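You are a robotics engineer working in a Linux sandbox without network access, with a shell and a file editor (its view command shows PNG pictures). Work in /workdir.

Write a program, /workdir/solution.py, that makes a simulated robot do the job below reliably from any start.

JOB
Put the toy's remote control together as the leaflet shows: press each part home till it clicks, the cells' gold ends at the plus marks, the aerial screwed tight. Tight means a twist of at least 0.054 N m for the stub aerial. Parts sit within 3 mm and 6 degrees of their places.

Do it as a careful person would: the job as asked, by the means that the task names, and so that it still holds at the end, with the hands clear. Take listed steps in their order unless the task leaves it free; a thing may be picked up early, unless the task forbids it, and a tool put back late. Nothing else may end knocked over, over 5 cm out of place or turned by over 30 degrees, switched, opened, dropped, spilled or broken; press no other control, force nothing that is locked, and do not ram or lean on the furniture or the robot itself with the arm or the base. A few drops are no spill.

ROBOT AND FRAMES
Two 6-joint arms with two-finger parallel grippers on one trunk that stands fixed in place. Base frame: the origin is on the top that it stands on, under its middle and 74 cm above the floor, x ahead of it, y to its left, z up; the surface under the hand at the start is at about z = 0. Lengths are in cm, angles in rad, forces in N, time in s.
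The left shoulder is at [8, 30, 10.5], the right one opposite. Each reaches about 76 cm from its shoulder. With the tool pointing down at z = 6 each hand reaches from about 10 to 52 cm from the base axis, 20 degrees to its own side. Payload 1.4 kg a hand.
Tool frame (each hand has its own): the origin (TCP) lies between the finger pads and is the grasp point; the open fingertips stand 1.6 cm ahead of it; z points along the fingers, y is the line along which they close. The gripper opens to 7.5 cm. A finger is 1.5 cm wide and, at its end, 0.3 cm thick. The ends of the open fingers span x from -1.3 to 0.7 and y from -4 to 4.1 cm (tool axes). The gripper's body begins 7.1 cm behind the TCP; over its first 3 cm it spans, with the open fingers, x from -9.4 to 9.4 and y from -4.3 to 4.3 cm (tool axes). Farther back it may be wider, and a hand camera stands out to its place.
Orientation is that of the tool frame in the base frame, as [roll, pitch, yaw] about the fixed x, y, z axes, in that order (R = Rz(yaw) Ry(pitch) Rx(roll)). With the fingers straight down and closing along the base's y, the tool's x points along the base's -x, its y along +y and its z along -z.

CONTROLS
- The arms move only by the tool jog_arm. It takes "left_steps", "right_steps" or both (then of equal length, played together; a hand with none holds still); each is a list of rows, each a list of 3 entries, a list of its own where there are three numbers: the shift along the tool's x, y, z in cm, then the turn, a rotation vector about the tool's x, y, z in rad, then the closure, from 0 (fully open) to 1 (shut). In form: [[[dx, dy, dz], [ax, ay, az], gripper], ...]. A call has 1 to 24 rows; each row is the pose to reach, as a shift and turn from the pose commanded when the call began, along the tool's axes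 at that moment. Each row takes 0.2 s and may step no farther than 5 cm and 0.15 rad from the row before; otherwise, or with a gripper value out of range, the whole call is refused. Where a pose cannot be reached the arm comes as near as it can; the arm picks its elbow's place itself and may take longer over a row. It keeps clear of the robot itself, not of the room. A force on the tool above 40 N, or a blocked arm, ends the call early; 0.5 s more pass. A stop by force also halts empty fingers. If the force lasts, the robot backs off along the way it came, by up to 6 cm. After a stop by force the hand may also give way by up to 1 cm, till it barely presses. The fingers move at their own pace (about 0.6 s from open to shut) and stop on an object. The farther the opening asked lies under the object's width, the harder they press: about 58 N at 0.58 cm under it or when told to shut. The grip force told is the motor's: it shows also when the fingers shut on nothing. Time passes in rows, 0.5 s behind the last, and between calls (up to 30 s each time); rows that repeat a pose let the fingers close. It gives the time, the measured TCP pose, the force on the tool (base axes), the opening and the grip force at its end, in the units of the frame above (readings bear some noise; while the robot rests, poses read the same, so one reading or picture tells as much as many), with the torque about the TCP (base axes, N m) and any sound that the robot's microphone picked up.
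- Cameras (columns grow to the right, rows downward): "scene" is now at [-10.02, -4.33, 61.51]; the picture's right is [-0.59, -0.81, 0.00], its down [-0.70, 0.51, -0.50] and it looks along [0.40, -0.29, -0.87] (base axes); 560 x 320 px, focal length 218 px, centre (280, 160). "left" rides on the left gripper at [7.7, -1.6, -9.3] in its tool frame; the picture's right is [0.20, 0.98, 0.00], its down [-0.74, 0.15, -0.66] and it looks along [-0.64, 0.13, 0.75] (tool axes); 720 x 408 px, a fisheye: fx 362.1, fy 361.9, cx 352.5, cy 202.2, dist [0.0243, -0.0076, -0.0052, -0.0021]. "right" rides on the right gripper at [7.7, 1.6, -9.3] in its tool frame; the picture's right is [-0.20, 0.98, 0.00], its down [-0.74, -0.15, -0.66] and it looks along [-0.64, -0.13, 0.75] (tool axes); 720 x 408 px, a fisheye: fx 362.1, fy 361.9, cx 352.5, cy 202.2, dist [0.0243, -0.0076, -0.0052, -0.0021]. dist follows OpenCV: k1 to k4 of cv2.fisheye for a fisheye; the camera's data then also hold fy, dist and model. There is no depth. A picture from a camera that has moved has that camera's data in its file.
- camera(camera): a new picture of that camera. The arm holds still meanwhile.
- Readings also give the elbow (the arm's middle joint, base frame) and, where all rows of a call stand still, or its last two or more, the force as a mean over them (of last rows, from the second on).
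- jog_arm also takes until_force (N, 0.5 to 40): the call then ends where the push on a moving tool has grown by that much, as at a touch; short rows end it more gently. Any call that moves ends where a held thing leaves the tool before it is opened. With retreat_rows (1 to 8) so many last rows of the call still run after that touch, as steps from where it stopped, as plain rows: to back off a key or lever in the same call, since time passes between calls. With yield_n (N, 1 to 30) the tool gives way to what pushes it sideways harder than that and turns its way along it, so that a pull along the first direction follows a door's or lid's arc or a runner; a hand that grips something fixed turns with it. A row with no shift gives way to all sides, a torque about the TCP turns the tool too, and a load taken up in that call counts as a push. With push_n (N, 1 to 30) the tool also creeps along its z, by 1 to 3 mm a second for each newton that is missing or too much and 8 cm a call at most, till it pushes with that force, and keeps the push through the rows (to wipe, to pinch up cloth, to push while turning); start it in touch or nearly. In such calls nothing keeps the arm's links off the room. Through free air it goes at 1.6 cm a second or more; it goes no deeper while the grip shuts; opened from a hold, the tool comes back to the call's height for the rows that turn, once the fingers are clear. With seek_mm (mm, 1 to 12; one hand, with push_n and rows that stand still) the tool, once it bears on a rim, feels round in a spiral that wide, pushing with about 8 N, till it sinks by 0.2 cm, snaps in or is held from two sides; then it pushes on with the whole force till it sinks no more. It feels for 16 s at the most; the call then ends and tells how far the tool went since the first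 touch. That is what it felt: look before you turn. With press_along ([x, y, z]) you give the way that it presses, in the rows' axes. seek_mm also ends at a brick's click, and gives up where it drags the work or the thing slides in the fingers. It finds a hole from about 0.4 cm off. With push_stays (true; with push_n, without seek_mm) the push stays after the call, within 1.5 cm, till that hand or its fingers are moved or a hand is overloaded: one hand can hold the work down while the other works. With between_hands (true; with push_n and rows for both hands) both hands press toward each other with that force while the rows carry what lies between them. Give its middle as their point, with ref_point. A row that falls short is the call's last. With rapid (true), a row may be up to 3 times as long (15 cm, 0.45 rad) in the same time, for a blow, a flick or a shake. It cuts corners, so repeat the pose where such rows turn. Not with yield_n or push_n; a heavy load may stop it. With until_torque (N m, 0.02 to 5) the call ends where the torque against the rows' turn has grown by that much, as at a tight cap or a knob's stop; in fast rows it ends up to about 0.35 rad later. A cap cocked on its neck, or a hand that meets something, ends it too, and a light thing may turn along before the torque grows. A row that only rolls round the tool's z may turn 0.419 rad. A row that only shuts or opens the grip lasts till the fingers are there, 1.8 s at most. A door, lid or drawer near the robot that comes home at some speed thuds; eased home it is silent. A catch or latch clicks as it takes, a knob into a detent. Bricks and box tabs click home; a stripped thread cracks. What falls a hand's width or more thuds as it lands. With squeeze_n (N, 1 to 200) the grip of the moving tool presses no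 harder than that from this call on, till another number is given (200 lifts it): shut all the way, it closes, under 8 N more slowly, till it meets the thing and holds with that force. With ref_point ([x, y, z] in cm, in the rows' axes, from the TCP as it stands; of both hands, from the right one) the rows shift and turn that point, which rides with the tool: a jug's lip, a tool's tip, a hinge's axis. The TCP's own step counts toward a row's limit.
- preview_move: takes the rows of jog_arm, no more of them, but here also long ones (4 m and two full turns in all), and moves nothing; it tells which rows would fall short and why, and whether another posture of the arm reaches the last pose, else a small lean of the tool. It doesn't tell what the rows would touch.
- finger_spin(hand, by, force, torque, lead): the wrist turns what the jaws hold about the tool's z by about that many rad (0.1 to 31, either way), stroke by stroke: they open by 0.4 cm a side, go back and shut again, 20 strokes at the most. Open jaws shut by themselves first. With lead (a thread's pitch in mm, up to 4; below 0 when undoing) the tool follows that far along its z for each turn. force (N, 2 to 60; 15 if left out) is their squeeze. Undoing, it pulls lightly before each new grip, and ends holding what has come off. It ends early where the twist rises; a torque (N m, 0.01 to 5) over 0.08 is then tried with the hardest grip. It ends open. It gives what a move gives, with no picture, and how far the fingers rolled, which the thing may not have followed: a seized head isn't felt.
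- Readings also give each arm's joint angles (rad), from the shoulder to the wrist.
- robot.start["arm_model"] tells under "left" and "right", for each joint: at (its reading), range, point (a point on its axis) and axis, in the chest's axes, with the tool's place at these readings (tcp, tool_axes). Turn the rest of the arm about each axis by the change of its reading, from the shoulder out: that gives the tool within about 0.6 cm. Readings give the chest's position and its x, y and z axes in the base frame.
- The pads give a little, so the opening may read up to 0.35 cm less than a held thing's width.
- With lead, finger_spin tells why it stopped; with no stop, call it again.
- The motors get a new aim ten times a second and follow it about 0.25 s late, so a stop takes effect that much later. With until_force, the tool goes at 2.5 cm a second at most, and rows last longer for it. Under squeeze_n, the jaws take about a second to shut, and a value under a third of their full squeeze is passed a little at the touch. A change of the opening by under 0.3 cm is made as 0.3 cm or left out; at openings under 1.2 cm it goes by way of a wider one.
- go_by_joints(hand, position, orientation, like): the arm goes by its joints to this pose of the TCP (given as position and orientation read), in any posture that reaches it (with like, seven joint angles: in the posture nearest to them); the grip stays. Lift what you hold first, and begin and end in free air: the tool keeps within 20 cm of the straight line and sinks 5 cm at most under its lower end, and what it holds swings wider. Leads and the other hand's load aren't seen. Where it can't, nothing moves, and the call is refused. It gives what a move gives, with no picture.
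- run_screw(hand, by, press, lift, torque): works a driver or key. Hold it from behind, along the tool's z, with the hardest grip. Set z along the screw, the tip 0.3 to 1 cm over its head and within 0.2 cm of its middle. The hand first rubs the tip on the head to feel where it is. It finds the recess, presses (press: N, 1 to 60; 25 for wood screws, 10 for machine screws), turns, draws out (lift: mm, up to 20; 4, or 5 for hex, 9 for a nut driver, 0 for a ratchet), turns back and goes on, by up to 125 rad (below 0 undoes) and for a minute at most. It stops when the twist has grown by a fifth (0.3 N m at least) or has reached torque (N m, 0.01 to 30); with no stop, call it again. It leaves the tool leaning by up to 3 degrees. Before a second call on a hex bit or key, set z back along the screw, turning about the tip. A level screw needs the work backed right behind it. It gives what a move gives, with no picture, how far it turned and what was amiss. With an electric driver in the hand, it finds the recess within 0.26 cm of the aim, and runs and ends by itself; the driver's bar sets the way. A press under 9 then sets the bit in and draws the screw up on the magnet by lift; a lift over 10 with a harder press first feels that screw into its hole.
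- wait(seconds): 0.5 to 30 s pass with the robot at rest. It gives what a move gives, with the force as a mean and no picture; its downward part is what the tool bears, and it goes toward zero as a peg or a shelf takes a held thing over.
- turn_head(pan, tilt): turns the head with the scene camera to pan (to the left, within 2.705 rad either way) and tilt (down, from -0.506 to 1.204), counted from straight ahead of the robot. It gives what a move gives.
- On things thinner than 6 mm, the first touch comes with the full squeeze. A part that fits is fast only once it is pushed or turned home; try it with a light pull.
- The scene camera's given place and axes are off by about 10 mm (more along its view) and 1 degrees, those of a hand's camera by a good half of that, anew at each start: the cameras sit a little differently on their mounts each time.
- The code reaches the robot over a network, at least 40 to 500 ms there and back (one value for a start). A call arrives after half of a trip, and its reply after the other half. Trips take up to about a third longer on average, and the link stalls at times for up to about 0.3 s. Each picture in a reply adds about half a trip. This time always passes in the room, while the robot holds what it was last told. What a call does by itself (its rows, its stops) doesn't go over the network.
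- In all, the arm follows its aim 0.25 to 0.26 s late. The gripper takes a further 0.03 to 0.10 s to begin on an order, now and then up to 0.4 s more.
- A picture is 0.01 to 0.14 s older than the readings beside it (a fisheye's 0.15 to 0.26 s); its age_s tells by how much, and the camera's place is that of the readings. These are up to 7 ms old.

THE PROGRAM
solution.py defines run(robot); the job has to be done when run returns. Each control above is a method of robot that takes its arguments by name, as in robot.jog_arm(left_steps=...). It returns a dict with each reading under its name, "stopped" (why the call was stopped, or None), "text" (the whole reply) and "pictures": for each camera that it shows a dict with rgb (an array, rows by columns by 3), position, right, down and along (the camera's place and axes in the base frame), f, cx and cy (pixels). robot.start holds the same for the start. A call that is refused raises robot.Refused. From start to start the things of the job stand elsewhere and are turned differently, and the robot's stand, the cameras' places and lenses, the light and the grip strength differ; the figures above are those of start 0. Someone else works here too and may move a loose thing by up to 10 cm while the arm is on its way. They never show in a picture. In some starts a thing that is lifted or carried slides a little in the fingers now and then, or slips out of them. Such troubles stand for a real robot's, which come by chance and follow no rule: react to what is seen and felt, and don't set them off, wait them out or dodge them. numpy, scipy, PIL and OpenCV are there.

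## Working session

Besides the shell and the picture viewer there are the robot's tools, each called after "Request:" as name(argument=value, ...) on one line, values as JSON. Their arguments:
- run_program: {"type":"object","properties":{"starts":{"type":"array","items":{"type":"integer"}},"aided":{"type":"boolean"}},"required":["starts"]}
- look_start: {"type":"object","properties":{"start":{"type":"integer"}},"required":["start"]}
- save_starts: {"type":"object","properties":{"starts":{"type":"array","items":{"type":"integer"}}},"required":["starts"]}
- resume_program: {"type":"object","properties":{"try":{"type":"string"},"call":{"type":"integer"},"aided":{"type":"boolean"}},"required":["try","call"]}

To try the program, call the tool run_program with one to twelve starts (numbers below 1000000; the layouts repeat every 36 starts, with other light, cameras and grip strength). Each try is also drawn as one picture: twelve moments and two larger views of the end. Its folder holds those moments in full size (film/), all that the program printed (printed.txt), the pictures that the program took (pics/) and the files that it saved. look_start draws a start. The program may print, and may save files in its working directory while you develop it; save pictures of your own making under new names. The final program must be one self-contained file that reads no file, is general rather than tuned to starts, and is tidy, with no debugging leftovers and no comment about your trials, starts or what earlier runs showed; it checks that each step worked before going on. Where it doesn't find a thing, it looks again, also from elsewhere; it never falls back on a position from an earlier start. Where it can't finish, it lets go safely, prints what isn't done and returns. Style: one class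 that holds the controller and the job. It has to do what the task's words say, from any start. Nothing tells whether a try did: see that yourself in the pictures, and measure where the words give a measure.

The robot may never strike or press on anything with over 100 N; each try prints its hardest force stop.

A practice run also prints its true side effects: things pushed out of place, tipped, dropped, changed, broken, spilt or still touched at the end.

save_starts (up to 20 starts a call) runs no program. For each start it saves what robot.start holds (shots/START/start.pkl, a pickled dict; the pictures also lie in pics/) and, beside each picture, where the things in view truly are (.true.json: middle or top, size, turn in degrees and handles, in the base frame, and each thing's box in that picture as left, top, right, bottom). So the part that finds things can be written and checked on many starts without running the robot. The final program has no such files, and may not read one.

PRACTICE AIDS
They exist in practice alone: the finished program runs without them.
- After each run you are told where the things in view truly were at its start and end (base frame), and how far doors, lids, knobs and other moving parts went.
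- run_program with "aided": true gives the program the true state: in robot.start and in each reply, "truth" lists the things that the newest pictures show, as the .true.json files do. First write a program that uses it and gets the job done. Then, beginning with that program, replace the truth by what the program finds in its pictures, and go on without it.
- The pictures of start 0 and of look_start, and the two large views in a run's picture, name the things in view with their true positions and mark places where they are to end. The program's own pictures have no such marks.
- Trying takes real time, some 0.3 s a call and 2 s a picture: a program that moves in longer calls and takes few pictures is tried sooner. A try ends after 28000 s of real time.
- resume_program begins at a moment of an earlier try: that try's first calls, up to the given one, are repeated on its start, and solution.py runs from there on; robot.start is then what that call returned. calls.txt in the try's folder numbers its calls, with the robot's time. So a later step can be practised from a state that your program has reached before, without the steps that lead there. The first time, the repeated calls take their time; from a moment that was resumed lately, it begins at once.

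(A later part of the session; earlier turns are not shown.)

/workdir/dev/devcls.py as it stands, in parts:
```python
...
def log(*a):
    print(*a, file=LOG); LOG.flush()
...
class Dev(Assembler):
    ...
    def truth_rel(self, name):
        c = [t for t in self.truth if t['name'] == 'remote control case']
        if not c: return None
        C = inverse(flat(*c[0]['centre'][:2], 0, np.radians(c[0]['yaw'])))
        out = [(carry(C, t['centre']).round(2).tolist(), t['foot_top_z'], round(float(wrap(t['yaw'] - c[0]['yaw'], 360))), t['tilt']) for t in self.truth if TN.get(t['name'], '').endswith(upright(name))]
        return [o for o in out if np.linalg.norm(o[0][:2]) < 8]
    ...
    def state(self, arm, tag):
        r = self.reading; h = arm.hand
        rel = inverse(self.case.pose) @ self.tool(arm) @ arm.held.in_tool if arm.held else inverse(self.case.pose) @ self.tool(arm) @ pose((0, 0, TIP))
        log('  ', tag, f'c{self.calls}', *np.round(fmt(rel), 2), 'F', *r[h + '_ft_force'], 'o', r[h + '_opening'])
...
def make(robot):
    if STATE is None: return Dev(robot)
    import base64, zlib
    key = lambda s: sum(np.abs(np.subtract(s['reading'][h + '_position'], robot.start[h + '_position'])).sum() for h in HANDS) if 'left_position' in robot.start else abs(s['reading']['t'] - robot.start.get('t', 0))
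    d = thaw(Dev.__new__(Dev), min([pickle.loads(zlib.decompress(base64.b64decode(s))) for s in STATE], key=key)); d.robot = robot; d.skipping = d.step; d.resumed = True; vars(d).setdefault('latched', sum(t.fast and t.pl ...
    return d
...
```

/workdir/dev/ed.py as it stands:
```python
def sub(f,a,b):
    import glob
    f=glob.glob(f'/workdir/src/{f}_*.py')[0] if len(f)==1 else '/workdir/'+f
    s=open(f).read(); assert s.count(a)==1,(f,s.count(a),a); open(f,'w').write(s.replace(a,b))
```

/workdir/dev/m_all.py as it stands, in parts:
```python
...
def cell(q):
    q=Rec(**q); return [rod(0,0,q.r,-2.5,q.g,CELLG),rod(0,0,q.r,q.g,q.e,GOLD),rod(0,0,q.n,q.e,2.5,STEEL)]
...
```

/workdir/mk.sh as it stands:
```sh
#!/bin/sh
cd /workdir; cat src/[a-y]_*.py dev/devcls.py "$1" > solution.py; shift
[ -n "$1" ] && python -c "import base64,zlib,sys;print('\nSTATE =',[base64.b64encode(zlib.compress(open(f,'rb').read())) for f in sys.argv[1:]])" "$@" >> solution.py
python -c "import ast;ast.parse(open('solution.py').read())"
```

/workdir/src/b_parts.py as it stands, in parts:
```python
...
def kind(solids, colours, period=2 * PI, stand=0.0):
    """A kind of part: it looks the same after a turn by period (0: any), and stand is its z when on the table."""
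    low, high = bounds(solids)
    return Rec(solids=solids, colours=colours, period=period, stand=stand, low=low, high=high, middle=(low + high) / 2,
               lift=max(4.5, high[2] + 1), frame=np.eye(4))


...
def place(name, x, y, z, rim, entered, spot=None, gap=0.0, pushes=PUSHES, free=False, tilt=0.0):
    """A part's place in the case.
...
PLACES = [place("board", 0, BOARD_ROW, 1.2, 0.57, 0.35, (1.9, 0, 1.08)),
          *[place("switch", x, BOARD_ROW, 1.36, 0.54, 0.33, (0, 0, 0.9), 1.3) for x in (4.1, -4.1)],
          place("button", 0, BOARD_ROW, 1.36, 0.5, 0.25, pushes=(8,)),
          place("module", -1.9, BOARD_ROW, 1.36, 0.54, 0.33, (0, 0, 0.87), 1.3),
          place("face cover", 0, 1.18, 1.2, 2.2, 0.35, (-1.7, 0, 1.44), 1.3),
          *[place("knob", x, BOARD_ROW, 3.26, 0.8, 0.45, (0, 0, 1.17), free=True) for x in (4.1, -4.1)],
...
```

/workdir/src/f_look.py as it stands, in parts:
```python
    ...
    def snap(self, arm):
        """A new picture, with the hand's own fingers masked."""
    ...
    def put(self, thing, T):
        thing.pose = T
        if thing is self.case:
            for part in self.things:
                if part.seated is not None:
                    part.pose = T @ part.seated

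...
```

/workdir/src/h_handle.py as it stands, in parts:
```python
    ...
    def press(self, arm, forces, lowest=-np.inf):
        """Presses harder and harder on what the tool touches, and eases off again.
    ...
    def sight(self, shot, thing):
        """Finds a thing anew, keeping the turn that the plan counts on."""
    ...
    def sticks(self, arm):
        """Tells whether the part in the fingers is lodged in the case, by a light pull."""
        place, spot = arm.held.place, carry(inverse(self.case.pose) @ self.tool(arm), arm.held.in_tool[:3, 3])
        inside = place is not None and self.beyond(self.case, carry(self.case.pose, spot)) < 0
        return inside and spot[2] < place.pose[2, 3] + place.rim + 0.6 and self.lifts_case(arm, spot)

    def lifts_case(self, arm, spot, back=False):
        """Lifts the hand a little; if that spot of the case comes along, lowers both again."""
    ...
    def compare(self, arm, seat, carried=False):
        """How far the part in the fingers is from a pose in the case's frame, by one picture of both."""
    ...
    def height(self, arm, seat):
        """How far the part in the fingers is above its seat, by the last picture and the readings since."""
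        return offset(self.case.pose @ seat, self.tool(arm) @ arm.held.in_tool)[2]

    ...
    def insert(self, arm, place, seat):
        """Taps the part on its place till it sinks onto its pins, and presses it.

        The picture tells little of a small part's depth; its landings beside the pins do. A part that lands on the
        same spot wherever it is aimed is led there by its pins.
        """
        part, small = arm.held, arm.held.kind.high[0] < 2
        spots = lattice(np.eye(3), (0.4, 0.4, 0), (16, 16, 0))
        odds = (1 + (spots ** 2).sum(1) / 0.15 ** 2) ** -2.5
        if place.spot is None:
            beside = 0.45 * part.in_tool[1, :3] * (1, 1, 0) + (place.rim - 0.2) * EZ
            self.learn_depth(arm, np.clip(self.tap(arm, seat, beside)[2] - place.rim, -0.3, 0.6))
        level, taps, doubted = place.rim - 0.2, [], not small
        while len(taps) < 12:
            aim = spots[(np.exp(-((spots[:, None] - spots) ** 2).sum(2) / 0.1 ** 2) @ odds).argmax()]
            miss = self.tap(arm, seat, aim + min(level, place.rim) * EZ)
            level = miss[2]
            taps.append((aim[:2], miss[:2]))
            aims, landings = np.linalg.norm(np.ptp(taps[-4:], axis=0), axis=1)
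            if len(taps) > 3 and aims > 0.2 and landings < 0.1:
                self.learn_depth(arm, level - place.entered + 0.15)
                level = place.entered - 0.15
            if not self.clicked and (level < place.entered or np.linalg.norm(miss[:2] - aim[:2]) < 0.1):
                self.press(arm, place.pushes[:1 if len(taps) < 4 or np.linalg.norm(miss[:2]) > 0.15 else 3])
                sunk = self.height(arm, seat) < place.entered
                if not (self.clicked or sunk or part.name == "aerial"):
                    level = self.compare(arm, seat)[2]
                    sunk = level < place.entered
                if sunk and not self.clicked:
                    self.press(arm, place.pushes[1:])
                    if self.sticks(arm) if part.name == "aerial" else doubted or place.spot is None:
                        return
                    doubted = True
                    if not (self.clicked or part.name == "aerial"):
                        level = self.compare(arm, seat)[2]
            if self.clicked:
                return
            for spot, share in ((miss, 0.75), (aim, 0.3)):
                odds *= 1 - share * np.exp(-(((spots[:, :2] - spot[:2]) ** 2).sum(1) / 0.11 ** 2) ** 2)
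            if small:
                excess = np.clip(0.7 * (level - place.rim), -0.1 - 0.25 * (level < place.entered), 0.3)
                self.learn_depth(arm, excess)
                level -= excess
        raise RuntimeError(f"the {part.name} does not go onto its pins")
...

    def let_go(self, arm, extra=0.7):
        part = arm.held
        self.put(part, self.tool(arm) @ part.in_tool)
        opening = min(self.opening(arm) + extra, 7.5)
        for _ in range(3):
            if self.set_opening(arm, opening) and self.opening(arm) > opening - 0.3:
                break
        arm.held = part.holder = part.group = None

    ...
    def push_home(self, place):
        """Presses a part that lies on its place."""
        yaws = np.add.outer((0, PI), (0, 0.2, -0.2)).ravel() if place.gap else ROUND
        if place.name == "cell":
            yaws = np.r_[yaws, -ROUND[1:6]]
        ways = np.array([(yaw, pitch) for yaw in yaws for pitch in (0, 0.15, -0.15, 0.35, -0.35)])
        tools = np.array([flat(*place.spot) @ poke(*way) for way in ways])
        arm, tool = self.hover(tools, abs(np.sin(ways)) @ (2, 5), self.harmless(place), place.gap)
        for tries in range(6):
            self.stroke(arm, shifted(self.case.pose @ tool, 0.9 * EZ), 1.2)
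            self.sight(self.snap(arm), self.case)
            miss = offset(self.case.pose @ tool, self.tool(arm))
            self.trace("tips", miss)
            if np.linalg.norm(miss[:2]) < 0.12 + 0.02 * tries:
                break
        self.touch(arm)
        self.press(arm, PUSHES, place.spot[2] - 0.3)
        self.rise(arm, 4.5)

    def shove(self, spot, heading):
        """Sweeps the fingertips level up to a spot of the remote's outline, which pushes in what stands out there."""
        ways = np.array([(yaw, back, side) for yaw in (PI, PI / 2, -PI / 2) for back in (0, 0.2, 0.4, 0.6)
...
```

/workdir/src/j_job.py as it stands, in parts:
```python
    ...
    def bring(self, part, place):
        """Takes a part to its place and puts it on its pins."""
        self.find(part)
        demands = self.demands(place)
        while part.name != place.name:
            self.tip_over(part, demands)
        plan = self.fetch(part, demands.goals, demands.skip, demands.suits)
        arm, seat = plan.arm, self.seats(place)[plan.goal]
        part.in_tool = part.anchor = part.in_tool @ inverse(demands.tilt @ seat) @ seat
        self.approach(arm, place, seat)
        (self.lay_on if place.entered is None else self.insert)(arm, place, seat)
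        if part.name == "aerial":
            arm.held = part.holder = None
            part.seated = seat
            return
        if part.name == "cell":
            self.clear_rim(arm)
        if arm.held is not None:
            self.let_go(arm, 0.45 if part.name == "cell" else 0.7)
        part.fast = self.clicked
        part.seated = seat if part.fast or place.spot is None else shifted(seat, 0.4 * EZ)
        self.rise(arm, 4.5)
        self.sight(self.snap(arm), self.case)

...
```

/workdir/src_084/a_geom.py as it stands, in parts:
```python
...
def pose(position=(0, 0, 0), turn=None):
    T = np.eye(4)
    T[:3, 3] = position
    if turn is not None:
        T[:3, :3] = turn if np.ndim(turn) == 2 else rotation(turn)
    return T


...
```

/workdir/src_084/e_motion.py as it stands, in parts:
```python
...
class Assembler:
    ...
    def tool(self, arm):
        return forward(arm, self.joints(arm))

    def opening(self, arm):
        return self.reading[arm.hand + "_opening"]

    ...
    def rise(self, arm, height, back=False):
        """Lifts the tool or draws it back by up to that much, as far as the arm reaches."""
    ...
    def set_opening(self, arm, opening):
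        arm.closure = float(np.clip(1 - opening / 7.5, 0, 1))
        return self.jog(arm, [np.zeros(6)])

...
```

```bash
cd /workdir; awk '/STEP 14 /,/STEP 15 /' runs/089_start264/log.txt | cut -c1-190 | head -80; sed -n 765,782p runs/089_start264/calls.txt | cut -c1-250
```

```text
STEP 14 cell CHECKPOINT 743
 loc 745 l cell q0.91 s0.77 n120 [8.7, 11.68, 0.34, 0.09, -0.18, 145.15] e0.5 0.2s
   plan c745 ('cell', 'left', (0.17792805602315107), (0.0), None)
 loc 748 l cell q0.93 s0.80 n145 [8.75, 11.87, 0.33, -0.11, -0.04, 145.12] e0.3 0.2s
 loc 751 l cell q0.89 s0.76 n152 [8.62, 11.94, 0.51, -0.03, -0.55, 145.2] e0.3 0.1s
   touch c753 5.91 -19.44 0.43 179.33 -0.5 -62.08 F 0.6 -0.4 3.1 o 2.89
   floor c753 0.524233566772017
   grip c758 1.25 57.0 [0.4, 0.4, -1.2]
   hold c758 [-0.12, 0.03, 0.01] [-0.0, 0.3, -0.1]
 loc 761 l case q0.81 s0.63 n968 [23.24, -3.5, 0.12, -0.18, -0.63, -158.68] e0.7 0.4s
 held 761 cell () q0.76 s0.34 n90 d [-0.01, -0.02, 0.06] [0.0, 1.5, 0.5] open 1.25
 held 761 cell (True,) q0.74 s0.34 n86 d [-0.19, 0.03, 0.3] [0.0, 1.0, 0.3] open 1.25
   miss c761 [0.42, -0.85, 0.05] [0.9, -1.2, 4.8]
 loc 763 l case q0.76 s0.64 n964 [23.33, -3.44, 0.12, -0.03, -0.62, -158.59] e0.6 0.2s
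 held 763 cell () q0.68 s0.29 n78 d [-0.02, 0.05, -0.04] [-0.0, -2.5, 0.1] open 1.25
 held 763 cell (True,) q0.56 s0.30 n68 d [-0.09, 0.06, 0.02] [-0.1, -3.4, 0.4] open 1.25
   miss c763 [0.07, -0.04, 0.14] [-0.1, 2.5, 0.5]
 loc 765 l case q0.77 s0.65 n969 [23.32, -3.37, 0.08, -0.15, -0.72, -158.44] e0.5 0.2s
 held 765 cell () q0.69 s0.27 n75 d [0.08, -0.04, -0.0] [0.0, 3.6, 0.1] open 1.25
 held 765 cell (True,) q0.51 s0.26 n67 d [-0.01, -0.06, -0.04] [0.1, -1.8, 1.4] open 1.25
   miss c765 [-0.09, 0.43, 0.24] [0.2, -3.0, -0.6]
 loc 767 l case q0.75 s0.68 n985 [23.23, -3.46, 0.08, -0.14, -0.68, -158.67] e0.7 0.2s
 held 767 cell () q0.65 s0.27 n67 d [-0.03, 0.06, 0.01] [-0.1, 0.0, -0.8] open 1.25
 held 767 cell (True,) q0.49 s0.26 n64 d [-0.05, -0.02, -0.08] [0.0, -4.9, 1.7] open 1.25
   miss c767 [-0.02, -0.07, -0.02] [0.2, -0.9, 0.8]
   touch c770 2.71 -1.88 1.69 0.06 0.58 0.14 F 0.3 0.8 4.6 o 1.25
 loc 771 l case q0.70 s0.67 n920 [23.21, -3.48, 0.08, -0.12, -0.65, -158.38] e0.6 0.4s
 held 771 cell () q0.56 s0.18 n52 d [0.05, -0.03, -0.03] [-0.0, 0.2, -0.1] open 1.25
 held 771 cell (True,) q0.47 s0.11 n60 d [0.39, -0.07, -0.54] [-0.1, -1.6, -0.7] open 1.25
   miss c771 [-0.08, 0.03, 0.36] [0.0, 0.3, -0.1]
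   TAP c771 2.73 -1.87 1.72 0.02 0.33 -0.09 F 0.3 0.8 4.6 o 1.25
      truth [([2.8, -1.89, 1.8], [0.9, 2.7], 0, 5)]
 loc 775 l case None 2.5s
   TROUBLE c775 the case is not where it was
      at sight:1707 < bring:2360 < fit_part:2426
 loc 779 r case None 0.6s
 loc 781 r case None 0.6s
 loc 784 l case None 2.3s
 loc 787 r case None 0.5s
 loc 789 r case None 0.5s
 loc 791 r rest q0.95 s0.77 n181 [26.74, 15.59, 0.15, 0.54, -0.64, 78.64] e0.2 0.2s
 loc 793 l rest None 0.1s
 loc 795 l rest None 0.1s
 loc 797 r rest q0.98 s0.79 n238 [26.83, 15.6, 0.0, 0.45, -0.49, 78.56] e0.1 0.2s
 loc 799 l rest q0.68 s0.38 n150 [26.59, 16.01, 0.21, -0.16, -0.49, 79.01] e0.5 0.2s
 loc 801 r battery cover q0.97 s0.92 n268 [28.59, -32.72, -0.32, 0.14, 0.19, 57.82] e0.4 0.2s
 loc 811 r rest q0.98 s0.77 n221 [26.63, 15.77, -0.07, 0.35, -0.35, 78.79] e0.3 0.2s
 loc 813 r battery cover q0.76 s0.76 n68 [28.88, -31.86, -0.49, 0.86, -0.16, 56.62] e0.5 0.2s
 loc 815 l rest q0.60 s0.70 n98 [26.12, 15.35, 0.36, -1.64, -0.42, 80.07] e0.8 0.2s
 loc 821 r rest q0.98 s0.83 n253 [26.71, 15.67, 0.08, 0.63, -0.4, 78.42] e0.2 0.2s
 loc 829 r rest q0.93 s0.82 n71 [26.56, 15.74, 0.06, 0.12, -0.61, 78.49] e0.4 0.1s
 loc 832 l rest q0.67 s0.43 n279 [26.62, 15.52, -0.02, 0.56, 0.23, 78.4] e0.3 0.2s
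 loc 834 r battery cover q0.97 s0.90 n196 [28.67, -32.64, -0.2, 0.16, 0.31, 57.8] e0.3 0.1s
 loc 838 l rest q0.98 s0.82 n226 [26.79, 15.5, -0.05, 0.55, 0.23, 78.46] e0.1 0.2s
 loc 842 l rest q0.72 s0.73 n163 [26.55, 15.64, -0.03, -1.79, 1.35, 76.74] e0.4 0.1s
 loc 844 r rest q0.97 s0.80 n225 [26.55, 15.49, 0.07, -0.15, -0.0, 78.8] e0.4 0.1s
 loc 852 r battery cover q0.97 s0.91 n285 [28.58, -32.69, -0.23, 0.67, 1.15, 57.5] e0.4 0.1s
 loc 854 l rest q0.97 s0.84 n212 [26.72, 15.35, -0.1, 0.52, 0.06, 78.2] e0.3 0.1s
 loc 856 r battery cover q0.86 s0.86 n190 [28.56, -32.68, -0.54, 0.79, 0.69, 58.07] e0.4 0.1s
 loc 858 l rest q0.86 s0.74 n207 [26.34, 15.5, 0.18, 0.16, 0.17, 78.36] e0.6 0.1s
 loc 860 r battery cover None 0.1s
 loc 862 r rest q0.97 s0.73 n243 [26.88, 15.47, -0.13, 0.34, 0.08, 78.33] e0.1 0.1s
 loc 864 l rest q0.98 s0.80 n278 [26.78, 15.65, -0.15, -0.06, 0.22, 78.4] e0.1 0.1s
 loc 866 r battery cover q0.96 s0.88 n207 [28.6, -32.53, -0.37, 0.32, 0.9, 57.55] e0.2 0.1s
   !! c869 None ['heard: pop, thud']
 loc 877 l rest q0.89 s0.75 n234 [26.05, 15.51, 0.15, -1.44, -0.48, 79.3] e0.9 0.1s
 loc 881 r rest q0.96 s0.75 n148 [26.44, 15.2, 0.17, 0.87, -1.57, 78.75] e0.6 0.1s
 loc 886 r battery cover q0.96 s0.87 n179 [28.54, -32.52, -0.19, 0.82, 0.5, 57.36] e0.2 0.2s
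 loc 891 r battery cover q0.97 s0.89 n226 [28.55, -32.44, -0.2, 0.33, 0.6, 57.39] e0.1 0.1s
 loc 899 r battery cover q0.95 s0.87 n139 [28.61, -32.46, -0.23, 0.76, 0.28, 57.66] e0.2 0.1s
 loc 901 r battery cover q0.98 s0.91 n312 [28.65, -32.26, 0.19, -1.05, -0.13, 57.43] e0.1 0.1s
 loc 903 l rest q0.98 s0.81 n354 [26.79, 15.59, -0.05, 0.43, -0.13, 78.51] e0.1 0.1s
 loc 903 l case q0.63 s0.54 n1078 [47.41, 14.84, 0.03, 0.45, -0.44, -175.19] e0.2 1.3s
 loc 905 l case q0.78 s0.63 n725 [47.15, 14.44, -0.12, -0.14, -0.35, -175.7] e0.4 0.5s
   TROUBLE c905 no hand gets there
      at hover:1965 < push_home:1979 < fasten:2378 < fit_part:2430
 loc 909 l case q0.79 s0.64 n779 [47.11, 14.5, -0.11, 0.23, -1.36, -175.77] e0.4 0.2s
   TROUBLE c909 no hand gets there
      at hover:1965 < push_home:1979 < fasten:2378 < fit_part:2430
 loc 913 l case q0.76 s0.67 n734 [47.09, 14.44, -0.07, 0.15, -1.21, -175.9] e0.5 0.2s
765 1186.6 s camera
766 1190.0 s jog_arm
767 1190.2 s camera
768 1193.7 s jog_arm
769 1195.6 s jog_arm
770 1197.4 s jog_arm
771 1197.6 s camera
772 1199.2 s jog_arm
773 1200.7 s jog_arm
774 1201.8 s jog_arm
775 1201.9 s camera
776 1206.3 s jog_arm
777 1209.4 s jog_arm
778 1213.5 s jog_arm
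779 1213.7 s camera
780 1216.9 s jog_arm
781 1217.1 s camera
782 1222.0 s jog_arm
```

```bash
cd /workdir; sed -n 140,240p src/b_parts.py; grep -n "def withdrawn" -A12 src/*.py
```

```text
def reshape(thing, name, astray=False):
    thing.name, thing.kind, thing.astray = name, KINDS[name], astray


def grasp(x, tip, yaw, pitch=0.0):
    """The tool in a part's frame, with its fingertips at that x and height; at yaw 0 it closes along the part's y."""
    turn = rotation(yaw * EZ) @ rotation(pitch * EY) @ DOWN
    return pose((x, 0, tip + 0.45 * abs(np.sin(pitch))), turn) @ pose((-0.05, 0, -TIP))


def poke(yaw, pitch):
    """The tool with the lowest part of its fingertips at the origin."""
    return pose(turn=rotation(yaw * EZ) @ rotation(pitch * EY) @ DOWN) @ pose((0.5 * np.sign(pitch) - TIP_X, 0, -TIP))


def grasps(width, spots, tip, yaws=(0, PI), pitches=(0, -0.2, 0.2, -0.4, 0.4, -0.6, 0.6), ground=0.0, spare=1.6):
    """Ways to hold a part; spots are x and cost, ground is the height of what lies under the open fingertips."""
    return [Rec(tool=grasp(x, tip, yaw, pitch), width=width, cost=cost + 3 * abs(pitch), ground=ground, spare=spare,
                feels=True) for x, cost in spots for yaw in yaws for pitch in pitches]


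def slanted(hold, slant, opening):
    """A hold leant sideways, so that one fingertip stands that much higher than the other."""
    tips = pose(carry(hold.tool, (0.05, 0, TIP)))
    lift = max(0, hold.ground + 0.05 + 0.6 * abs(slant) - tips[2, 3])
    lean = pose(turn=slant / opening * np.cross(EZ, hold.tool[:3, 1]))
    return shifted(tips @ lean @ inverse(tips) @ hold.tool, lift * EZ)


ROUND = np.arange(12) * PI / 6
GRASPS = {
    "case": grasps(6.2, [(0, 0), (2.5, 0.5), (-2.5, 0.5)], 0.3),
    "board": grasps(1.79, [(1.9, 0)], 0.4, ground=0.16, spare=0.75)
    + grasps(1.62, [(1.85, 4)], 0.35, (PI / 2, -PI / 2), ground=0.16),
    "switch": grasps(2.0, [(0, 0)], 0.28, ROUND[::3]),
    "button": grasps(1.16, [(0, 0)], 0.9, ROUND),
    "module": grasps(2.6, [(0, 0)], 0.28),
    "face cover": grasps(3.8, [(0, 0)], 0.7),
    "knob": grasps(1.5, [(0, 0)], 0.3, ROUND),
    "aerial": grasps(1.36, [(0, 0)], 0.5, ROUND, (0,)),
    "cell": grasps(1.38, [(0, 0), (1.2, 0.8), (-1.2, 0.8)], -0.25, ground=-CELL_RADIUS),
    "battery cover": grasps(2.35, [(-3, 0)], 0.8, (0,)) + grasps(2.35, [(3, 0)], 0.8, (PI,)),
}


def add_lying(name, roll, spot, width, tip, foot, leans, solids=None):
    """Adds the kind and the holds of a part that has rolled over about its x, onto its side, its tip or its head.

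    It is held at the height spot of its own, with the fingertips that high over the table. Set down on an edge at one
    of the leans, it falls upright, or from its head onto its side.
    """
    solids, rolled = solids or KINDS[upright(name)].solids, pose(turn=roll * EX)
    low, high = bounds(moved(rolled, solids))
    lying = shifted(rolled, (0, -(low[1] + high[1]) / 2, -low[2]))
    form = KINDS[name] = kind(moved(lying, solids), KINDS[upright(name)].colours)
    form.frame, form.fallen = lying, "lying " * (roll == PI) + upright(name)
    tipped = [pose(-foot * EY, lean * EX) @ pose(foot * EY) for lean in leans]
    form.tipped = [shifted(T, -bounds(moved(T, solids))[0][2] * EZ) @ inverse(lying) for T in tipped]
    across = flat(0, carry(lying, spot * EZ)[1], 0, -PI / 2)
    GRASPS[name] = [Rec(tool=across @ grasp(0, tip, yaw, lean * np.cos(yaw)), width=width, ground=0.0,
                        cost=abs(lean - 0.6) / 2 + 9 * (lean > 0.6) * (lean - 0.6), spare=1.6, feels=tip < 0.4)
                    for yaw in (0, PI) for lean in (0.7, 0.6, 0.5, 0.4, 0.2, 0, -0.2, -0.4, -0.6)]


SWITCH_ON_SIDE = switch_solids(block(0, 1.001, 2, 0.002, 0, 0.9, PALE))
add_lying("lying switch", PI / 2, 0.5, 2.0, 0.4, 1.0, (0.37, 0.55), SWITCH_ON_SIDE)
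add_lying("propped switch", PI / 2 + 0.43, 0.5, 2.0, 0.4, 1.0, (0.37, 0.55), SWITCH_ON_SIDE)
add_lying("lying knob", PI / 2, 0.55, 1.5, 0.25, 0.75, (0.37, 0.55))
add_lying("upturned knob", PI, 0.55, 1.5, 0.25, 0.75, (1.88,))
add_lying("lying button", PI / 2 + 0.22, 1.2, 1.16, 0.15, 0.815, (0.37, 0.55))
add_lying("lying aerial", PI / 2 + 0.06, 4.6, 0.53, 0.05, 0.666, (0.04,))
KINDS["upturned knob"].period = 0
OTHER_END_UP = {"knob": "upturned knob", "upturned knob": "knob"}

PUSHES = (8, 12, 17, 22, 27, 31)
GRIP, THREAD, TIGHT = 55, 8 * PI, 0.054


def place(name, x, y, z, rim, entered, spot=None, gap=0.0, pushes=PUSHES, free=False, tilt=0.0):
    """A part's place in the case.

    Beside its pins it comes to rest rim above it; below entered it is on them. It takes the pushes while it is held.
    Once it is let go, fingertips that are gap apart press it at spot; a part with no such spot does not click. Unless
    it is free, the fingers close across the case, leaning by tilt.
    """
    return Rec(name=name, pose=flat(x, y, z), rim=rim, entered=entered, pushes=pushes, free=free, tilt=tilt, gap=gap,
               spot=None if spot is None else np.add((x, y, z), spot))


PLACES = [place("board", 0, BOARD_ROW, 1.2, 0.57, 0.35, (1.9, 0, 1.08)),
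          *[place("switch", x, BOARD_ROW, 1.36, 0.54, 0.33, (0, 0, 0.9), 1.3) for x in (4.1, -4.1)],
          place("button", 0, BOARD_ROW, 1.36, 0.5, 0.25, pushes=(8,)),
          place("module", -1.9, BOARD_ROW, 1.36, 0.54, 0.33, (0, 0, 0.87), 1.3),
          place("face cover", 0, 1.18, 1.2, 2.2, 0.35, (-1.7, 0, 1.44), 1.3),
          *[place("knob", x, BOARD_ROW, 3.26, 0.8, 0.45, (0, 0, 1.17), free=True) for x in (4.1, -4.1)],
          place("aerial", STUD, BOARD_ROW, 3.0, 0.4, 0.2, pushes=(8,), free=True),
          *[place("cell", x, CELL_ROW, 1.36, 1.0, 0.78, (0, 0, 0.6), 0.7, (), tilt=CELL_TILT)
            for x in (2.81, -2.81)],
          place("battery cover", 0, -1.92, 1.2, 0.7, None, (0, 0, 1.19), pushes=())]
src/a_geom.py:79:def withdrawn(tools, distance, back=False):
src/a_geom.py-80-    """Tool poses lifted by that much, or drawn back along the fingers."""
src/a_geom.py-81-    return tools @ pose(-distance * EZ) if back else shifted(tools, distance * EZ)
src/a_geom.py-82-
src/a_geom.py-83-
src/a_geom.py-84-def outline(T, half):
src/a_geom.py-85-    """The corners of a rectangle about T, seen from above."""
src/a_geom.py-86-    corners = np.array([[1, 1, 0], [-1, 1, 0], [-1, -1, 0], [1, -1, 0]]) * [half[0], half[1], 0]
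src/a_geom.py-87-    return carry(T, corners)[:, :2]
src/a_geom.py-88-
src/a_geom.py-89-
src/a_geom.py-90-# ---------------------------------------------------------------- solid models
src/a_geom.py-91-
```

```bash
cd /workdir; cat > dev/x.py <<'EOF'
def run(robot):
    d = make(robot); arm = d.busy; part = arm.held; spot = PLACES[9].pose[:3, 3]
    d.reading = robot.start
    d.put(part, d.tool(arm) @ part.in_tool); arm.held = part.holder = None; arm.closure = 1 - 1.7 / 7.5
    d.state(arm, 'open')
    def check(tag, **k):
        r = d.lifts_case(arm, spot, **k); log(tag, r, d.truth_rel('cell'), [(t['foot_top_z'], t['tilt']) for t in d.truth if 'case' in t['name']]); d.state(arm, tag); return r
    if not check('first'): return
    for k in range(3):
        d.set_opening(arm, d.opening(arm) + 0.45); d.state(arm, 'wider')
        if not check('wider'): return
EOF
ls -la /tmp/s264.pkl; ./mk.sh dev/x.py /tmp/s264.pkl
```

```text
-rw-r--r-- 1 agent agent 80501 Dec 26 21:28 /tmp/s264.pkl
```

Request:
resume_program(try="089_start264", call=772, aided=true)

```text
start 264: the program ran to its end; ended at 1210 s after 12 calls; force stops 0; side effects: none; picture: runs/091_start264/film.png
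truly, at the start (base frame, cm): remote control case middle [23.0, -2.8, 1.7], turned -150.0 degrees; horn button middle [38.4, -11.6, 0.9], turned 100.0 degrees; battery cell middle [8.7, 12.2, 0.7], turned 145.0 degrees; battery cell middle [27.4, 25.7, 1.0], turned 61.0 degrees; circuit board middle [30.3, 15.9, 2.0], turned -102.0 degrees; lever switch middle [11.9, -19.2, 1.0], turned 55.0 degrees; lever switch middle [29.4, -18.6, 1.0], turned 54.0 degrees; radio module middle [31.9, -12.9, 0.5], turned 41.0 degrees; face cover middle [24.4, -46.4, 0.7], turned 172.0 degrees; lever knob middle [38.5, -40.1, 0.6], turned 156.0 degrees; lever knob middle [16.0, -15.0, 0.6], turned 99.0 degrees; stub aerial middle [22.8, 10.5, 4.2], turned -102.0 degrees; battery cover middle [28.6, -32.3, 0.6], turned 57.0 degrees; parts rest middle [27.0, 15.6, 0.8], turned -102.0 degrees; remote control leaflet middle [54.8, -9.2, 13.3], turned -88.0 degrees; core pin holder middle [26.0, 66.5, 1.0], turned -90.0 degrees
truly, at the end (base frame, cm): remote control case middle [23.9, -3.5, 1.7], turned -157.0 degrees; horn button middle [24.3, -4.6, 2.2], turned -11.0 degrees; battery cell middle [20.6, -2.8, 1.8], turned -158.0 degrees; battery cell middle [27.4, 25.7, 1.0], turned 61.0 degrees; lever switch middle [20.6, -6.2, 2.7], turned -158.0 degrees; face cover middle [24.4, -4.6, 1.9], turned -157.0 degrees; lever knob middle [20.6, -6.1, 3.9], turned -97.0 degrees; stub aerial middle [18.1, -7.2, 6.3], turned -66.0 degrees; battery cover middle [28.6, -32.3, 0.6], turned 57.0 degrees; parts rest middle [26.9, 15.6, 0.8], turned -102.0 degrees; remote control leaflet middle [54.8, -9.2, 13.3], turned -88.0 degrees
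```

```bash
cd /workdir; cat runs/091_start264/log.txt | cut -c1-200
```

```text
   open c771 2.79 -1.84 1.05 -171.03 2.87 0.5 F -0.1 1.6 0.9 o 1.82
   pull c776 ((-0.03), [(0.68), (0.14)])
first True [([2.85, -2.02, 3.2], [2.3, 4.1], 0, 5)] [([1.4, 4.9], 1)]
   first c777 2.75 -1.77 1.23 -170.51 3.09 0.38 F -0.3 -0.1 -0.9 o 1.79
   wider c778 2.72 -1.76 1.26 -170.63 2.92 0.44 F -0.2 0.2 -0.5 o 2.2
   pull c783 ((1.3), [(0.23), (0.74)])
wider False [([2.76, -1.93, 1.8], [1.0, 2.7], -1, 6)] [([0.0, 3.4], 0)]
   wider c783 2.72 -1.83 2.54 -170.57 2.81 0.49 F 0.1 0.3 1.3 o 2.2
```

```bash
cd /workdir; cat > /tmp/e.py <<'EOF'
exec(open('dev/ed.py').read())
sub('h', '''    def let_go(self, arm, extra=0.7):''', '''    def unwedge(self, arm, place):
        """Lifts the opened fingers off a cell. One may stay wedged beside the face cover, till they open wider."""
        for _ in range(3):
            if not self.lifts_case(arm, place.pose[:3, 3]):
                return
            self.set_opening(arm, self.opening(arm) + 0.45)

    def let_go(self, arm, extra=0.7):''')
sub('j', '''        self.rise(arm, 4.5)
        self.sight(self.snap(arm), self.case)

    def sits''', '''        if part.name == "cell":
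            self.unwedge(arm, place)
        self.rise(arm, 3.2 if part.name == "cell" else 4.5)
        self.sight(self.snap(arm), self.case)

    def sits''')
EOF
python /tmp/e.py; awk '/STEP 13 /,/STEP 14 /' runs/089_start275/log.txt | grep -v "^ held\|^ loc" | cut -c1-170 | head -130
```

```text
STEP 13 aerial CHECKPOINT 524
   plan c527 ('aerial', 'right', (0.14659466310113056), (0.02920367320510353), None)
   touch c539 1.73 11.71 0.67 -179.23 0.99 13.88 F -0.2 0.1 3.5 o 2.98
   floor c539 -0.2993486731828974
   grip c544 1.27 59.1 [0.2, 0.5, -0.2]
   hold c544 [0.04, 0.09, 0.11] [0.6, 0.3, -0.1]
   miss c547 [0.29, -0.48, 0.22] [-0.4, -0.8, 0.9]
   miss c549 [0.06, 0.01, 0.65] [-1.9, 1.8, -0.1]
   miss c551 [-0.05, 0.08, 0.18] [-0.0, 0.6, -0.3]
   touch c553 6.65 1.23 3.31 -0.09 0.49 -150.14 F 0.2 0.1 4.0 o 1.27
   miss c554 [0.13, 0.03, 0.25] [-1.9, 1.6, -0.4]
   TAP c554 6.76 1.06 3.25 -1.86 1.61 -150.43 F 0.2 0.1 4.0 o 1.27
      truth [([6.89, 1.34, 6.6], [3.0, 10.3], -165, 2)]
   touch c556 6.84 1.25 3.49 0.11 0.19 -150.02 F -0.4 0.6 3.8 o 1.27
   miss c557 [0.19, 0.1, 0.39] [-1.6, 1.4, -0.4]
   TAP c557 6.74 0.97 3.39 -1.58 1.37 -150.38 F -0.4 0.6 3.8 o 1.27
      truth [([6.79, 1.51, 6.7], [3.0, 10.3], -164, 4)]
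   touch c559 6.85 1.21 3.49 -0.11 0.11 -150.1 F 0.4 0.3 3.6 o 1.27
   miss c560 [0.18, 0.08, 0.38] [-1.7, 1.6, -0.5]
   TAP c560 6.74 0.99 3.38 -1.68 1.63 -150.49 F 0.4 0.3 3.6 o 1.27
      truth [([6.82, 1.65, 6.7], [3.1, 10.4], -164, 6)]
   touch c562 6.94 1.15 3.5 0.02 -0.04 -149.89 F 0.6 0.5 3.2 o 1.27
   miss c563 [0.16, 0.06, 0.36] [-1.8, 1.9, -0.5]
   TAP c563 6.75 1.02 3.36 -1.85 1.87 -150.53 F 0.6 0.5 3.2 o 1.27
      truth [([6.93, 1.8, 6.8], [3.1, 10.5], -165, 8)]
   touch c565 6.9 1.13 3.54 0.08 0.13 -150.13 F -0.4 1.2 3.2 o 1.27
   miss c566 [0.14, 0.05, 0.36] [-1.7, 1.9, 2.6]
   TAP c566 6.76 1.04 3.36 -1.7 1.91 -147.41 F -0.4 1.2 3.2 o 1.27
      truth [([6.88, 2.08, 6.8], [3.1, 10.5], -161, 10)]
   touch c568 6.89 1.16 3.47 -0.22 -0.02 -149.47 F 0.4 1.2 3.2 o 1.27
   miss c569 [0.12, 0.02, 0.35] [-1.4, 1.8, 2.6]
   TAP c569 6.76 1.08 3.35 -1.39 1.84 -147.4 F 0.4 1.2 3.2 o 1.27
      truth [([7.0, 2.21, 6.8], [3.1, 10.6], -162, 13)]
   touch c572 6.92 1.15 3.47 0.06 -0.04 -150.04 F 0.8 0.8 5.3 o 1.27
   miss c573 [0.11, -0.02, 0.32] [-0.6, 1.1, 2.6]
   TAP c573 6.76 1.11 3.32 -0.53 1.1 -147.36 F 0.8 0.8 5.3 o 1.27
      truth [([6.99, 2.42, 6.9], [3.1, 10.6], -162, 15)]
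   touch c575 6.84 1.25 3.46 0.21 0.09 -149.89 F 1.0 1.3 3.8 o 1.27
   miss c576 [0.1, -0.03, 0.33] [0.0, 0.8, 2.7]
   TAP c576 6.76 1.13 3.33 0.07 0.8 -147.35 F 1.0 1.3 3.8 o 1.27
      truth [([6.91, 2.56, 6.9], [3.1, 10.6], -161, 16)]
   touch c579 7.0 1.09 3.4 0.37 0.32 -150.15 F 0.4 1.2 3.0 o 1.27
   miss c580 [0.1, -0.04, 0.35] [0.2, 0.8, 2.7]
   TAP c580 6.75 1.13 3.35 0.21 0.83 -147.29 F 0.4 1.2 3.0 o 1.27
      truth [([6.91, 2.64, 6.9], [3.1, 10.6], -161, 16)]
   touch c583 7.08 1.18 3.39 -0.04 -0.1 -149.92 F 1.8 1.0 4.4 o 1.27
   miss c584 [0.09, -0.06, 0.33] [0.3, 0.6, 2.8]
   TAP c584 6.75 1.15 3.33 0.36 0.62 -147.24 F 1.8 1.0 4.4 o 1.27
      truth [([6.89, 2.52, 6.9], [3.1, 10.6], -162, 17)]
   touch c586 6.91 1.35 3.43 -0.05 0.0 -149.79 F 0.9 1.0 3.9 o 1.27
   miss c587 [0.09, -0.05, 0.36] [0.0, 0.9, 2.8]
   TAP c587 6.75 1.15 3.36 0.05 0.86 -147.15 F 0.9 1.0 3.9 o 1.27
      truth [([6.98, 2.54, 6.9], [3.1, 10.6], -162, 17)]
   press c588 6.79 1.5 2.92 -0.29 1.11 -147.41 F 1.3 1.5 12.3 o 1.27
   press c589 6.75 1.24 3.07 -0.22 0.88 -147.43 F 0.3 0.7 1.6 o 1.27
   pull c592 ((0.24), [(0.82), (0.82)])
   sticks True [([6.99, 2.4, 8.0], [4.3, 11.7], -162, 17)]
   grip c613 1.27 59.2 [-0.1, 1.3, 1.6]
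   regrip [([7.07, 1.12, 6.7], [3.0, 10.3], 99, 3)] [24.29, -3.25, 0.61, 0.29, 1.83, -65.55]
   grip c626 1.27 58.7 [0.3, 0.2, 0.7]
   regrip [([7.03, 1.12, 6.6], [3.0, 10.2], -7, 3)] [25.3, -3.25, 0.45, -0.01, 2.24, -75.18]
   grip c640 1.27 59.1 [0.7, -0.1, 0.0]
   regrip [([7.04, 1.15, 6.6], [3.0, 10.2], -108, 3)] [25.31, -3.46, 0.42, -0.18, 2.19, -76.75]
   grip c651 1.27 59.3 [0.3, 0.1, 1.0]
   regrip [([7.06, 1.24, 6.5], [2.9, 10.2], 147, 3)] [25.19, -3.67, 0.41, -0.78, 2.36, -77.38]
   grip c664 1.29 58.9 [1.0, 0.2, 0.7]
   regrip [([7.11, 1.18, 6.5], [2.8, 10.1], 44, 3)] [25.3, -3.73, 0.38, -0.62, 2.23, -79.76]
   grip c675 1.28 59.1 [-0.7, 0.2, -0.3]
   regrip [([7.01, 1.2, 6.5], [2.8, 10.1], -60, 3)] [25.19, -3.84, 0.34, -0.69, 2.2, -80.09]
   grip c686 1.29 58.5 [0.9, 0.0, 0.9]
   regrip [([6.98, 1.22, 6.4], [2.8, 10.1], -164, 3)] [25.11, -3.85, 0.32, -0.53, 2.19, -80.58]
   grip c697 1.27 58.9 [-0.4, 0.4, 0.5]
   regrip [([6.98, 1.22, 6.4], [2.8, 10.1], 93, 3)] [25.0, -3.92, 0.33, -0.49, 2.11, -80.55]
   grip c707 1.27 59.1 [-0.9, -0.1, 1.2]
   regrip [([7.04, 1.23, 6.4], [2.8, 10.0], -8, 3)] [24.98, -3.97, 0.27, -0.43, 2.03, -81.36]
   grip c718 1.27 58.8 [0.5, -0.1, 0.4]
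   regrip [([7.04, 1.23, 6.4], [2.7, 10.0], -111, 3)] [24.88, -3.99, 0.27, -0.48, 1.98, -81.72]
   grip c737 1.27 59.6 [-0.4, 0.7, 1.0]
   regrip [([6.99, 1.16, 6.4], [2.7, 10.0], 146, 3)] [24.76, -4.06, 0.25, -0.62, 1.89, -82.51]
   grip c757 1.27 58.7 [-0.1, 1.7, 1.1]
   regrip [([6.99, 1.16, 6.3], [2.7, 10.0], 40, 3)] [24.71, -4.05, 0.26, -0.47, 1.82, -83.28]
   grip c779 1.27 58.7 [-0.4, 0.3, 0.2]
   regrip [([7.06, 1.17, 6.3], [2.7, 10.0], -52, 3)] [24.74, -4.19, 0.23, -0.62, 1.71, -84.36]
   grip c798 1.27 59.3 [0.6, 0.2, 0.2]
   regrip [([7.06, 1.17, 6.3], [2.6, 9.9], -139, 3)] [24.42, -4.39, 0.22, -0.51, 1.66, -84.05]
   free c798 [ 0.04  0.01  0.01  0.01 -0.01]
   twist c808 0.025
   twist c817 0.025
   twist c826 0.041
   twist c835 0.041
   twist c844 0.125
DONE aerial calls 325 cpu 22 t 1494 [([7.06, 1.17, 6.3], [2.6, 9.9], -139, 3)]
   ALSO [([0.03, 1.2, 2.3], [1.2, 3.4], 0, 3)] [([-3.99, 1.22, 4.4], [3.8, 5.1], 48, 3), ([4.24, 1.16, 4.0], [3.4, 4.7], -174, 3)] [([0.0, 4.1], 3)]
STEP 14 cell CHECKPOINT 849
```

```bash
cd /workdir; awk '/STEP 13 /,/STEP 14 /' runs/089_start275/log.txt | grep "^ held" | cut -c1-170 | head -40; grep -n "def measure_held" -A42 src/f_look.py; python dev/cat.py 0.8 full 89:275:554,569,587,592 2>&1 | tail -2
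```

```text
 held 547 aerial () q0.63 s0.63 n73 d [0.06, 0.07, -0.01] [-0.0, 0.5, 0.1] open 1.27
 held 549 aerial () q0.58 s0.62 n64 d [-0.02, -0.01, 0.01] [0.1, -0.5, -0.0] open 1.27
 held 549 aerial (True,) q0.93 s0.72 n94 d [-0.05, -0.02, -0.35] [0.6, -2.3, -0.1] open 1.27
 held 551 aerial () q0.92 s0.69 n96 d [-0.01, -0.01, -0.0] [0.1, -0.0, 0.0] open 1.27
 held 554 aerial () q0.80 s0.67 n82 d [-0.03, 0.0, 0.01] [-0.1, -0.8, 0.1] open 1.27
 held 557 aerial () q0.70 s0.67 n74 d [0.0, -0.0, 0.0] [0.0, -0.1, 0.0] open 1.27
 held 560 aerial () q0.73 s0.67 n79 d [-0.02, -0.01, 0.01] [0.2, -0.6, 0.1] open 1.27
 held 563 aerial () q0.76 s0.65 n82 d [-0.03, -0.01, 0.02] [0.2, -0.7, 0.1] open 1.27
 held 566 aerial () q0.81 s0.66 n85 d [-0.02, -0.01, 0.01] [0.2, -0.5, -0.1] open 1.27
 held 569 aerial () q0.83 s0.66 n84 d [-0.02, -0.01, 0.01] [0.2, -0.5, 0.0] open 1.27
 held 573 aerial () q0.82 s0.65 n84 d [-0.0, 0.0, 0.0] [-0.0, -0.1, 0.0] open 1.27
 held 576 aerial () q0.83 s0.66 n84 d [-0.01, -0.0, 0.01] [0.1, -0.3, 0.0] open 1.27
 held 580 aerial () q0.84 s0.68 n88 d [-0.02, -0.0, 0.02] [0.1, -0.4, -0.1] open 1.27
 held 584 aerial () q0.84 s0.67 n88 d [-0.02, -0.0, 0.02] [0.1, -0.3, -0.0] open 1.27
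 held 587 aerial () q0.85 s0.67 n91 d [-0.03, -0.01, 0.02] [0.1, -0.4, -0.1] open 1.27
314:    def measure_held(self, shot, loose=False):
315-        """Fits the pose of the part in the fingers, which is near its anchor unless it has slid."""
316-        arm = shot.arm
317-        part, view = arm.held, inverse(arm.mount)
318-        axes = view[:3, :3]
319-        T = view @ part.in_tool
320-        if not loose:
321-            pitch = 0.03 if part.kind.high[0] > 2 else 0.008
322-            prior = belief(view @ part.anchor, [0.15, 0.06, 0.02, 0.008, pitch, 0.012], axes)
323-            return self.rate(shot, part, T, prior, (4, 2.5, 1.5), self.remote_in(shot))
324-        if part.kind.high[0] > 2:
325-            shifts, sigmas = lattice(axes, (1.0, 0.1, 0.9), (8, 1, 6)), [0.5, 0.08, 0.5, 0.02, 0.2, 0.02]
326-        else:
327-            shifts, sigmas = lattice(axes, (0, 0.1, 0.8), (0, 1, 8)), [0.15, 0.08, 0.25, 0.02, 0.06, 0.02]
328-        _, guess = search(shot, part.kind.solids, part.kind.colours, T, shifts)
329-        return self.rate(shot, part, guess, belief(T, sigmas, axes), (8, 6, 4, 2.5, 1.5))
```

View /workdir/pics/m.png

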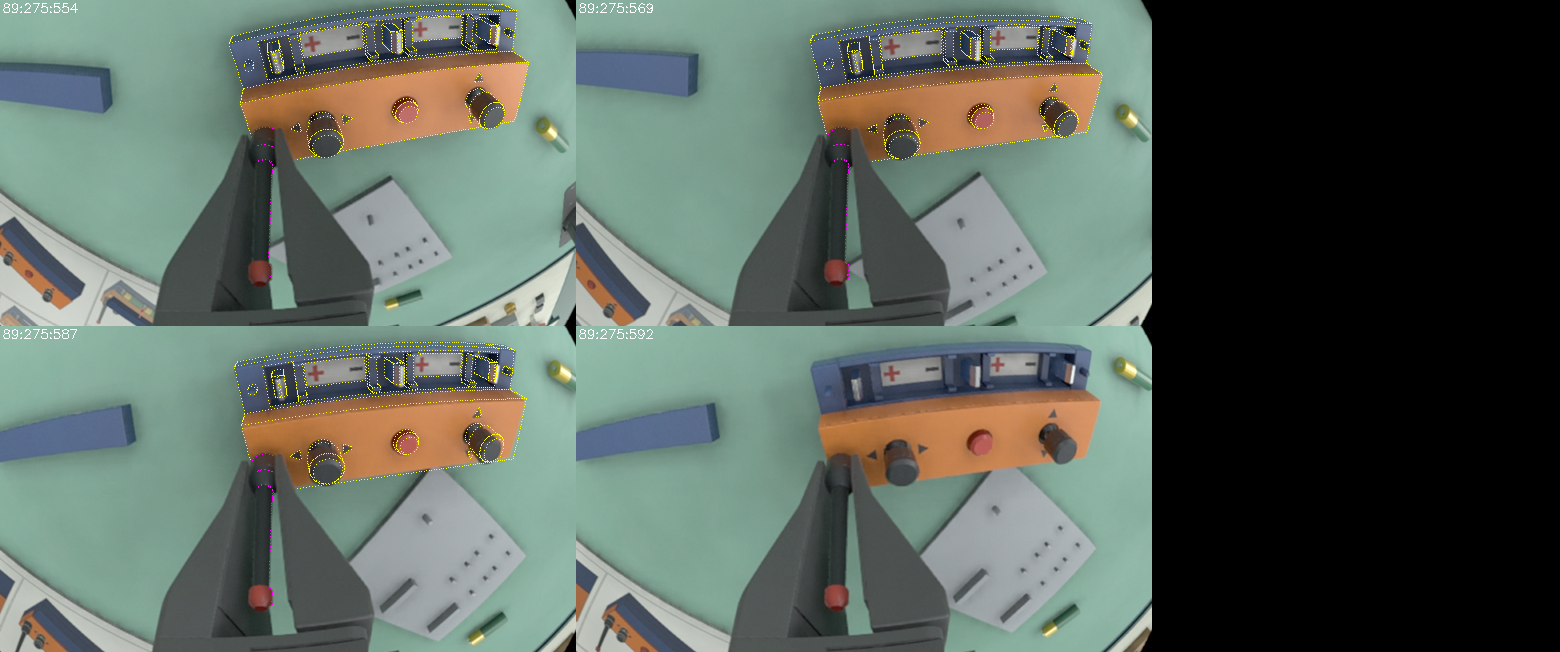

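```bash
cd /workdir; cat > /tmp/e.py <<'EOF'
exec(open('dev/ed.py').read())
sub('h', '''        same spot wherever it is aimed is led there by its pins.
        """
        part, small = arm.held, arm.held.kind.high[0] < 2
''', '''        same spot wherever it is aimed is led there by its pins. The aerial is on its stud once the thread holds it.
        """
        part, small, threaded = arm.held, arm.held.kind.high[0] < 2, place.name == "aerial"
''')
sub('h', '''        while len(taps) < 12:
            aim =''', '''        while len(taps) < 12:
            if threaded and self.sticks(arm):
                return
            aim =''')
sub('h', '''            if not self.clicked and (level < place.entered or np.linalg.norm(miss[:2] - aim[:2]) < 0.1):
                self.press(arm, place.pushes[:1 if len(taps) < 4 or np.linalg.norm(miss[:2]) > 0.15 else 3])
                sunk = self.height(arm, seat) < place.entered
                if not (self.clicked or sunk or part.name == "aerial"):
                    level = self.compare(arm, seat)[2]
                    sunk = level < place.entered
                if sunk and not self.clicked:
                    self.press(arm, place.pushes[1:])
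                    if self.sticks(arm) if part.name == "aerial" else doubted or place.spot is None:
                        return
                    doubted = True
                    if not (self.clicked or part.name == "aerial"):
                        level = self.compare(arm, seat)[2]
''', '''            promising = level < place.entered or np.linalg.norm(miss[:2] - aim[:2]) < 0.1
            if promising and not self.clicked:
                self.press(arm, place.pushes[:1 if len(taps) < 4 or np.linalg.norm(miss[:2]) > 0.15 else 3])
            if promising and not (self.clicked or threaded):
                sunk = self.height(arm, seat) < place.entered
                if not sunk:
                    level = self.compare(arm, seat)[2]
                    sunk = level < place.entered
                if sunk:
                    self.press(arm, place.pushes[1:])
                    if doubted or place.spot is None:
                        return
                    doubted = True
                    if not self.clicked:
                        level = self.compare(arm, seat)[2]
''')
EOF
python /tmp/e.py; grep -n "def insert" -A52 src/h_handle.py; ./mk.sh dev/none.py; cp -r src src_092
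```

```text
221:    def insert(self, arm, place, seat):
222-        """Taps the part on its place till it sinks onto its pins, and presses it.
223-
224-        The picture tells little of a small part's depth; its landings beside the pins do. A part that lands on the
225-        same spot wherever it is aimed is led there by its pins. The aerial is on its stud once the thread holds it.
226-        """
227-        part, small, threaded = arm.held, arm.held.kind.high[0] < 2, place.name == "aerial"
228-        spots = lattice(np.eye(3), (0.4, 0.4, 0), (16, 16, 0))
229-        odds = (1 + (spots ** 2).sum(1) / 0.15 ** 2) ** -2.5
230-        if place.spot is None:
231-            beside = 0.45 * part.in_tool[1, :3] * (1, 1, 0) + (place.rim - 0.2) * EZ
232-            self.learn_depth(arm, np.clip(self.tap(arm, seat, beside)[2] - place.rim, -0.3, 0.6))
233-        level, taps, doubted = place.rim - 0.2, [], not small
234-        while len(taps) < 12:
235-            if threaded and self.sticks(arm):
236-                return
237-            aim = spots[(np.exp(-((spots[:, None] - spots) ** 2).sum(2) / 0.1 ** 2) @ odds).argmax()]
238-            miss = self.tap(arm, seat, aim + min(level, place.rim) * EZ)
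239-            level = miss[2]
240-            taps.append((aim[:2], miss[:2]))
241-            aims, landings = np.linalg.norm(np.ptp(taps[-4:], axis=0), axis=1)
242-            if len(taps) > 3 and aims > 0.2 and landings < 0.1:
243-                self.learn_depth(arm, level - place.entered + 0.15)
244-                level = place.entered - 0.15
245-            promising = level < place.entered or np.linalg.norm(miss[:2] - aim[:2]) < 0.1
246-            if promising and not self.clicked:
247-                self.press(arm, place.pushes[:1 if len(taps) < 4 or np.linalg.norm(miss[:2]) > 0.15 else 3])
248-            if promising and not (self.clicked or threaded):
249-                sunk = self.height(arm, seat) < place.entered
250-                if not sunk:
251-                    level = self.compare(arm, seat)[2]
252-                    sunk = level < place.entered
253-                if sunk:
254-                    self.press(arm, place.pushes[1:])
255-                    if doubted or place.spot is None:
256-                        return
257-                    doubted = True
258-                    if not self.clicked:
259-                        level = self.compare(arm, seat)[2]
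260-            if self.clicked:
261-                return
262-            for spot, share in ((miss, 0.75), (aim, 0.3)):
263-                odds *= 1 - share * np.exp(-(((spots[:, :2] - spot[:2]) ** 2).sum(1) / 0.11 ** 2) ** 2)
264-            if small:
265-                excess = np.clip(0.7 * (level - place.rim), -0.1 - 0.25 * (level < place.entered), 0.3)
266-                self.learn_depth(arm, excess)
267-                level -= excess
268-        raise RuntimeError(f"the {part.name} does not go onto its pins")
269-
270-    def lay_on(self, arm, place, seat):
271-        """Lays the battery cover over its pins, as deep as the face cover lets the fingers go, and drops it on them.
272-
273-        It comes down at a slant and meets the face cover's side, which sets it straight.
```

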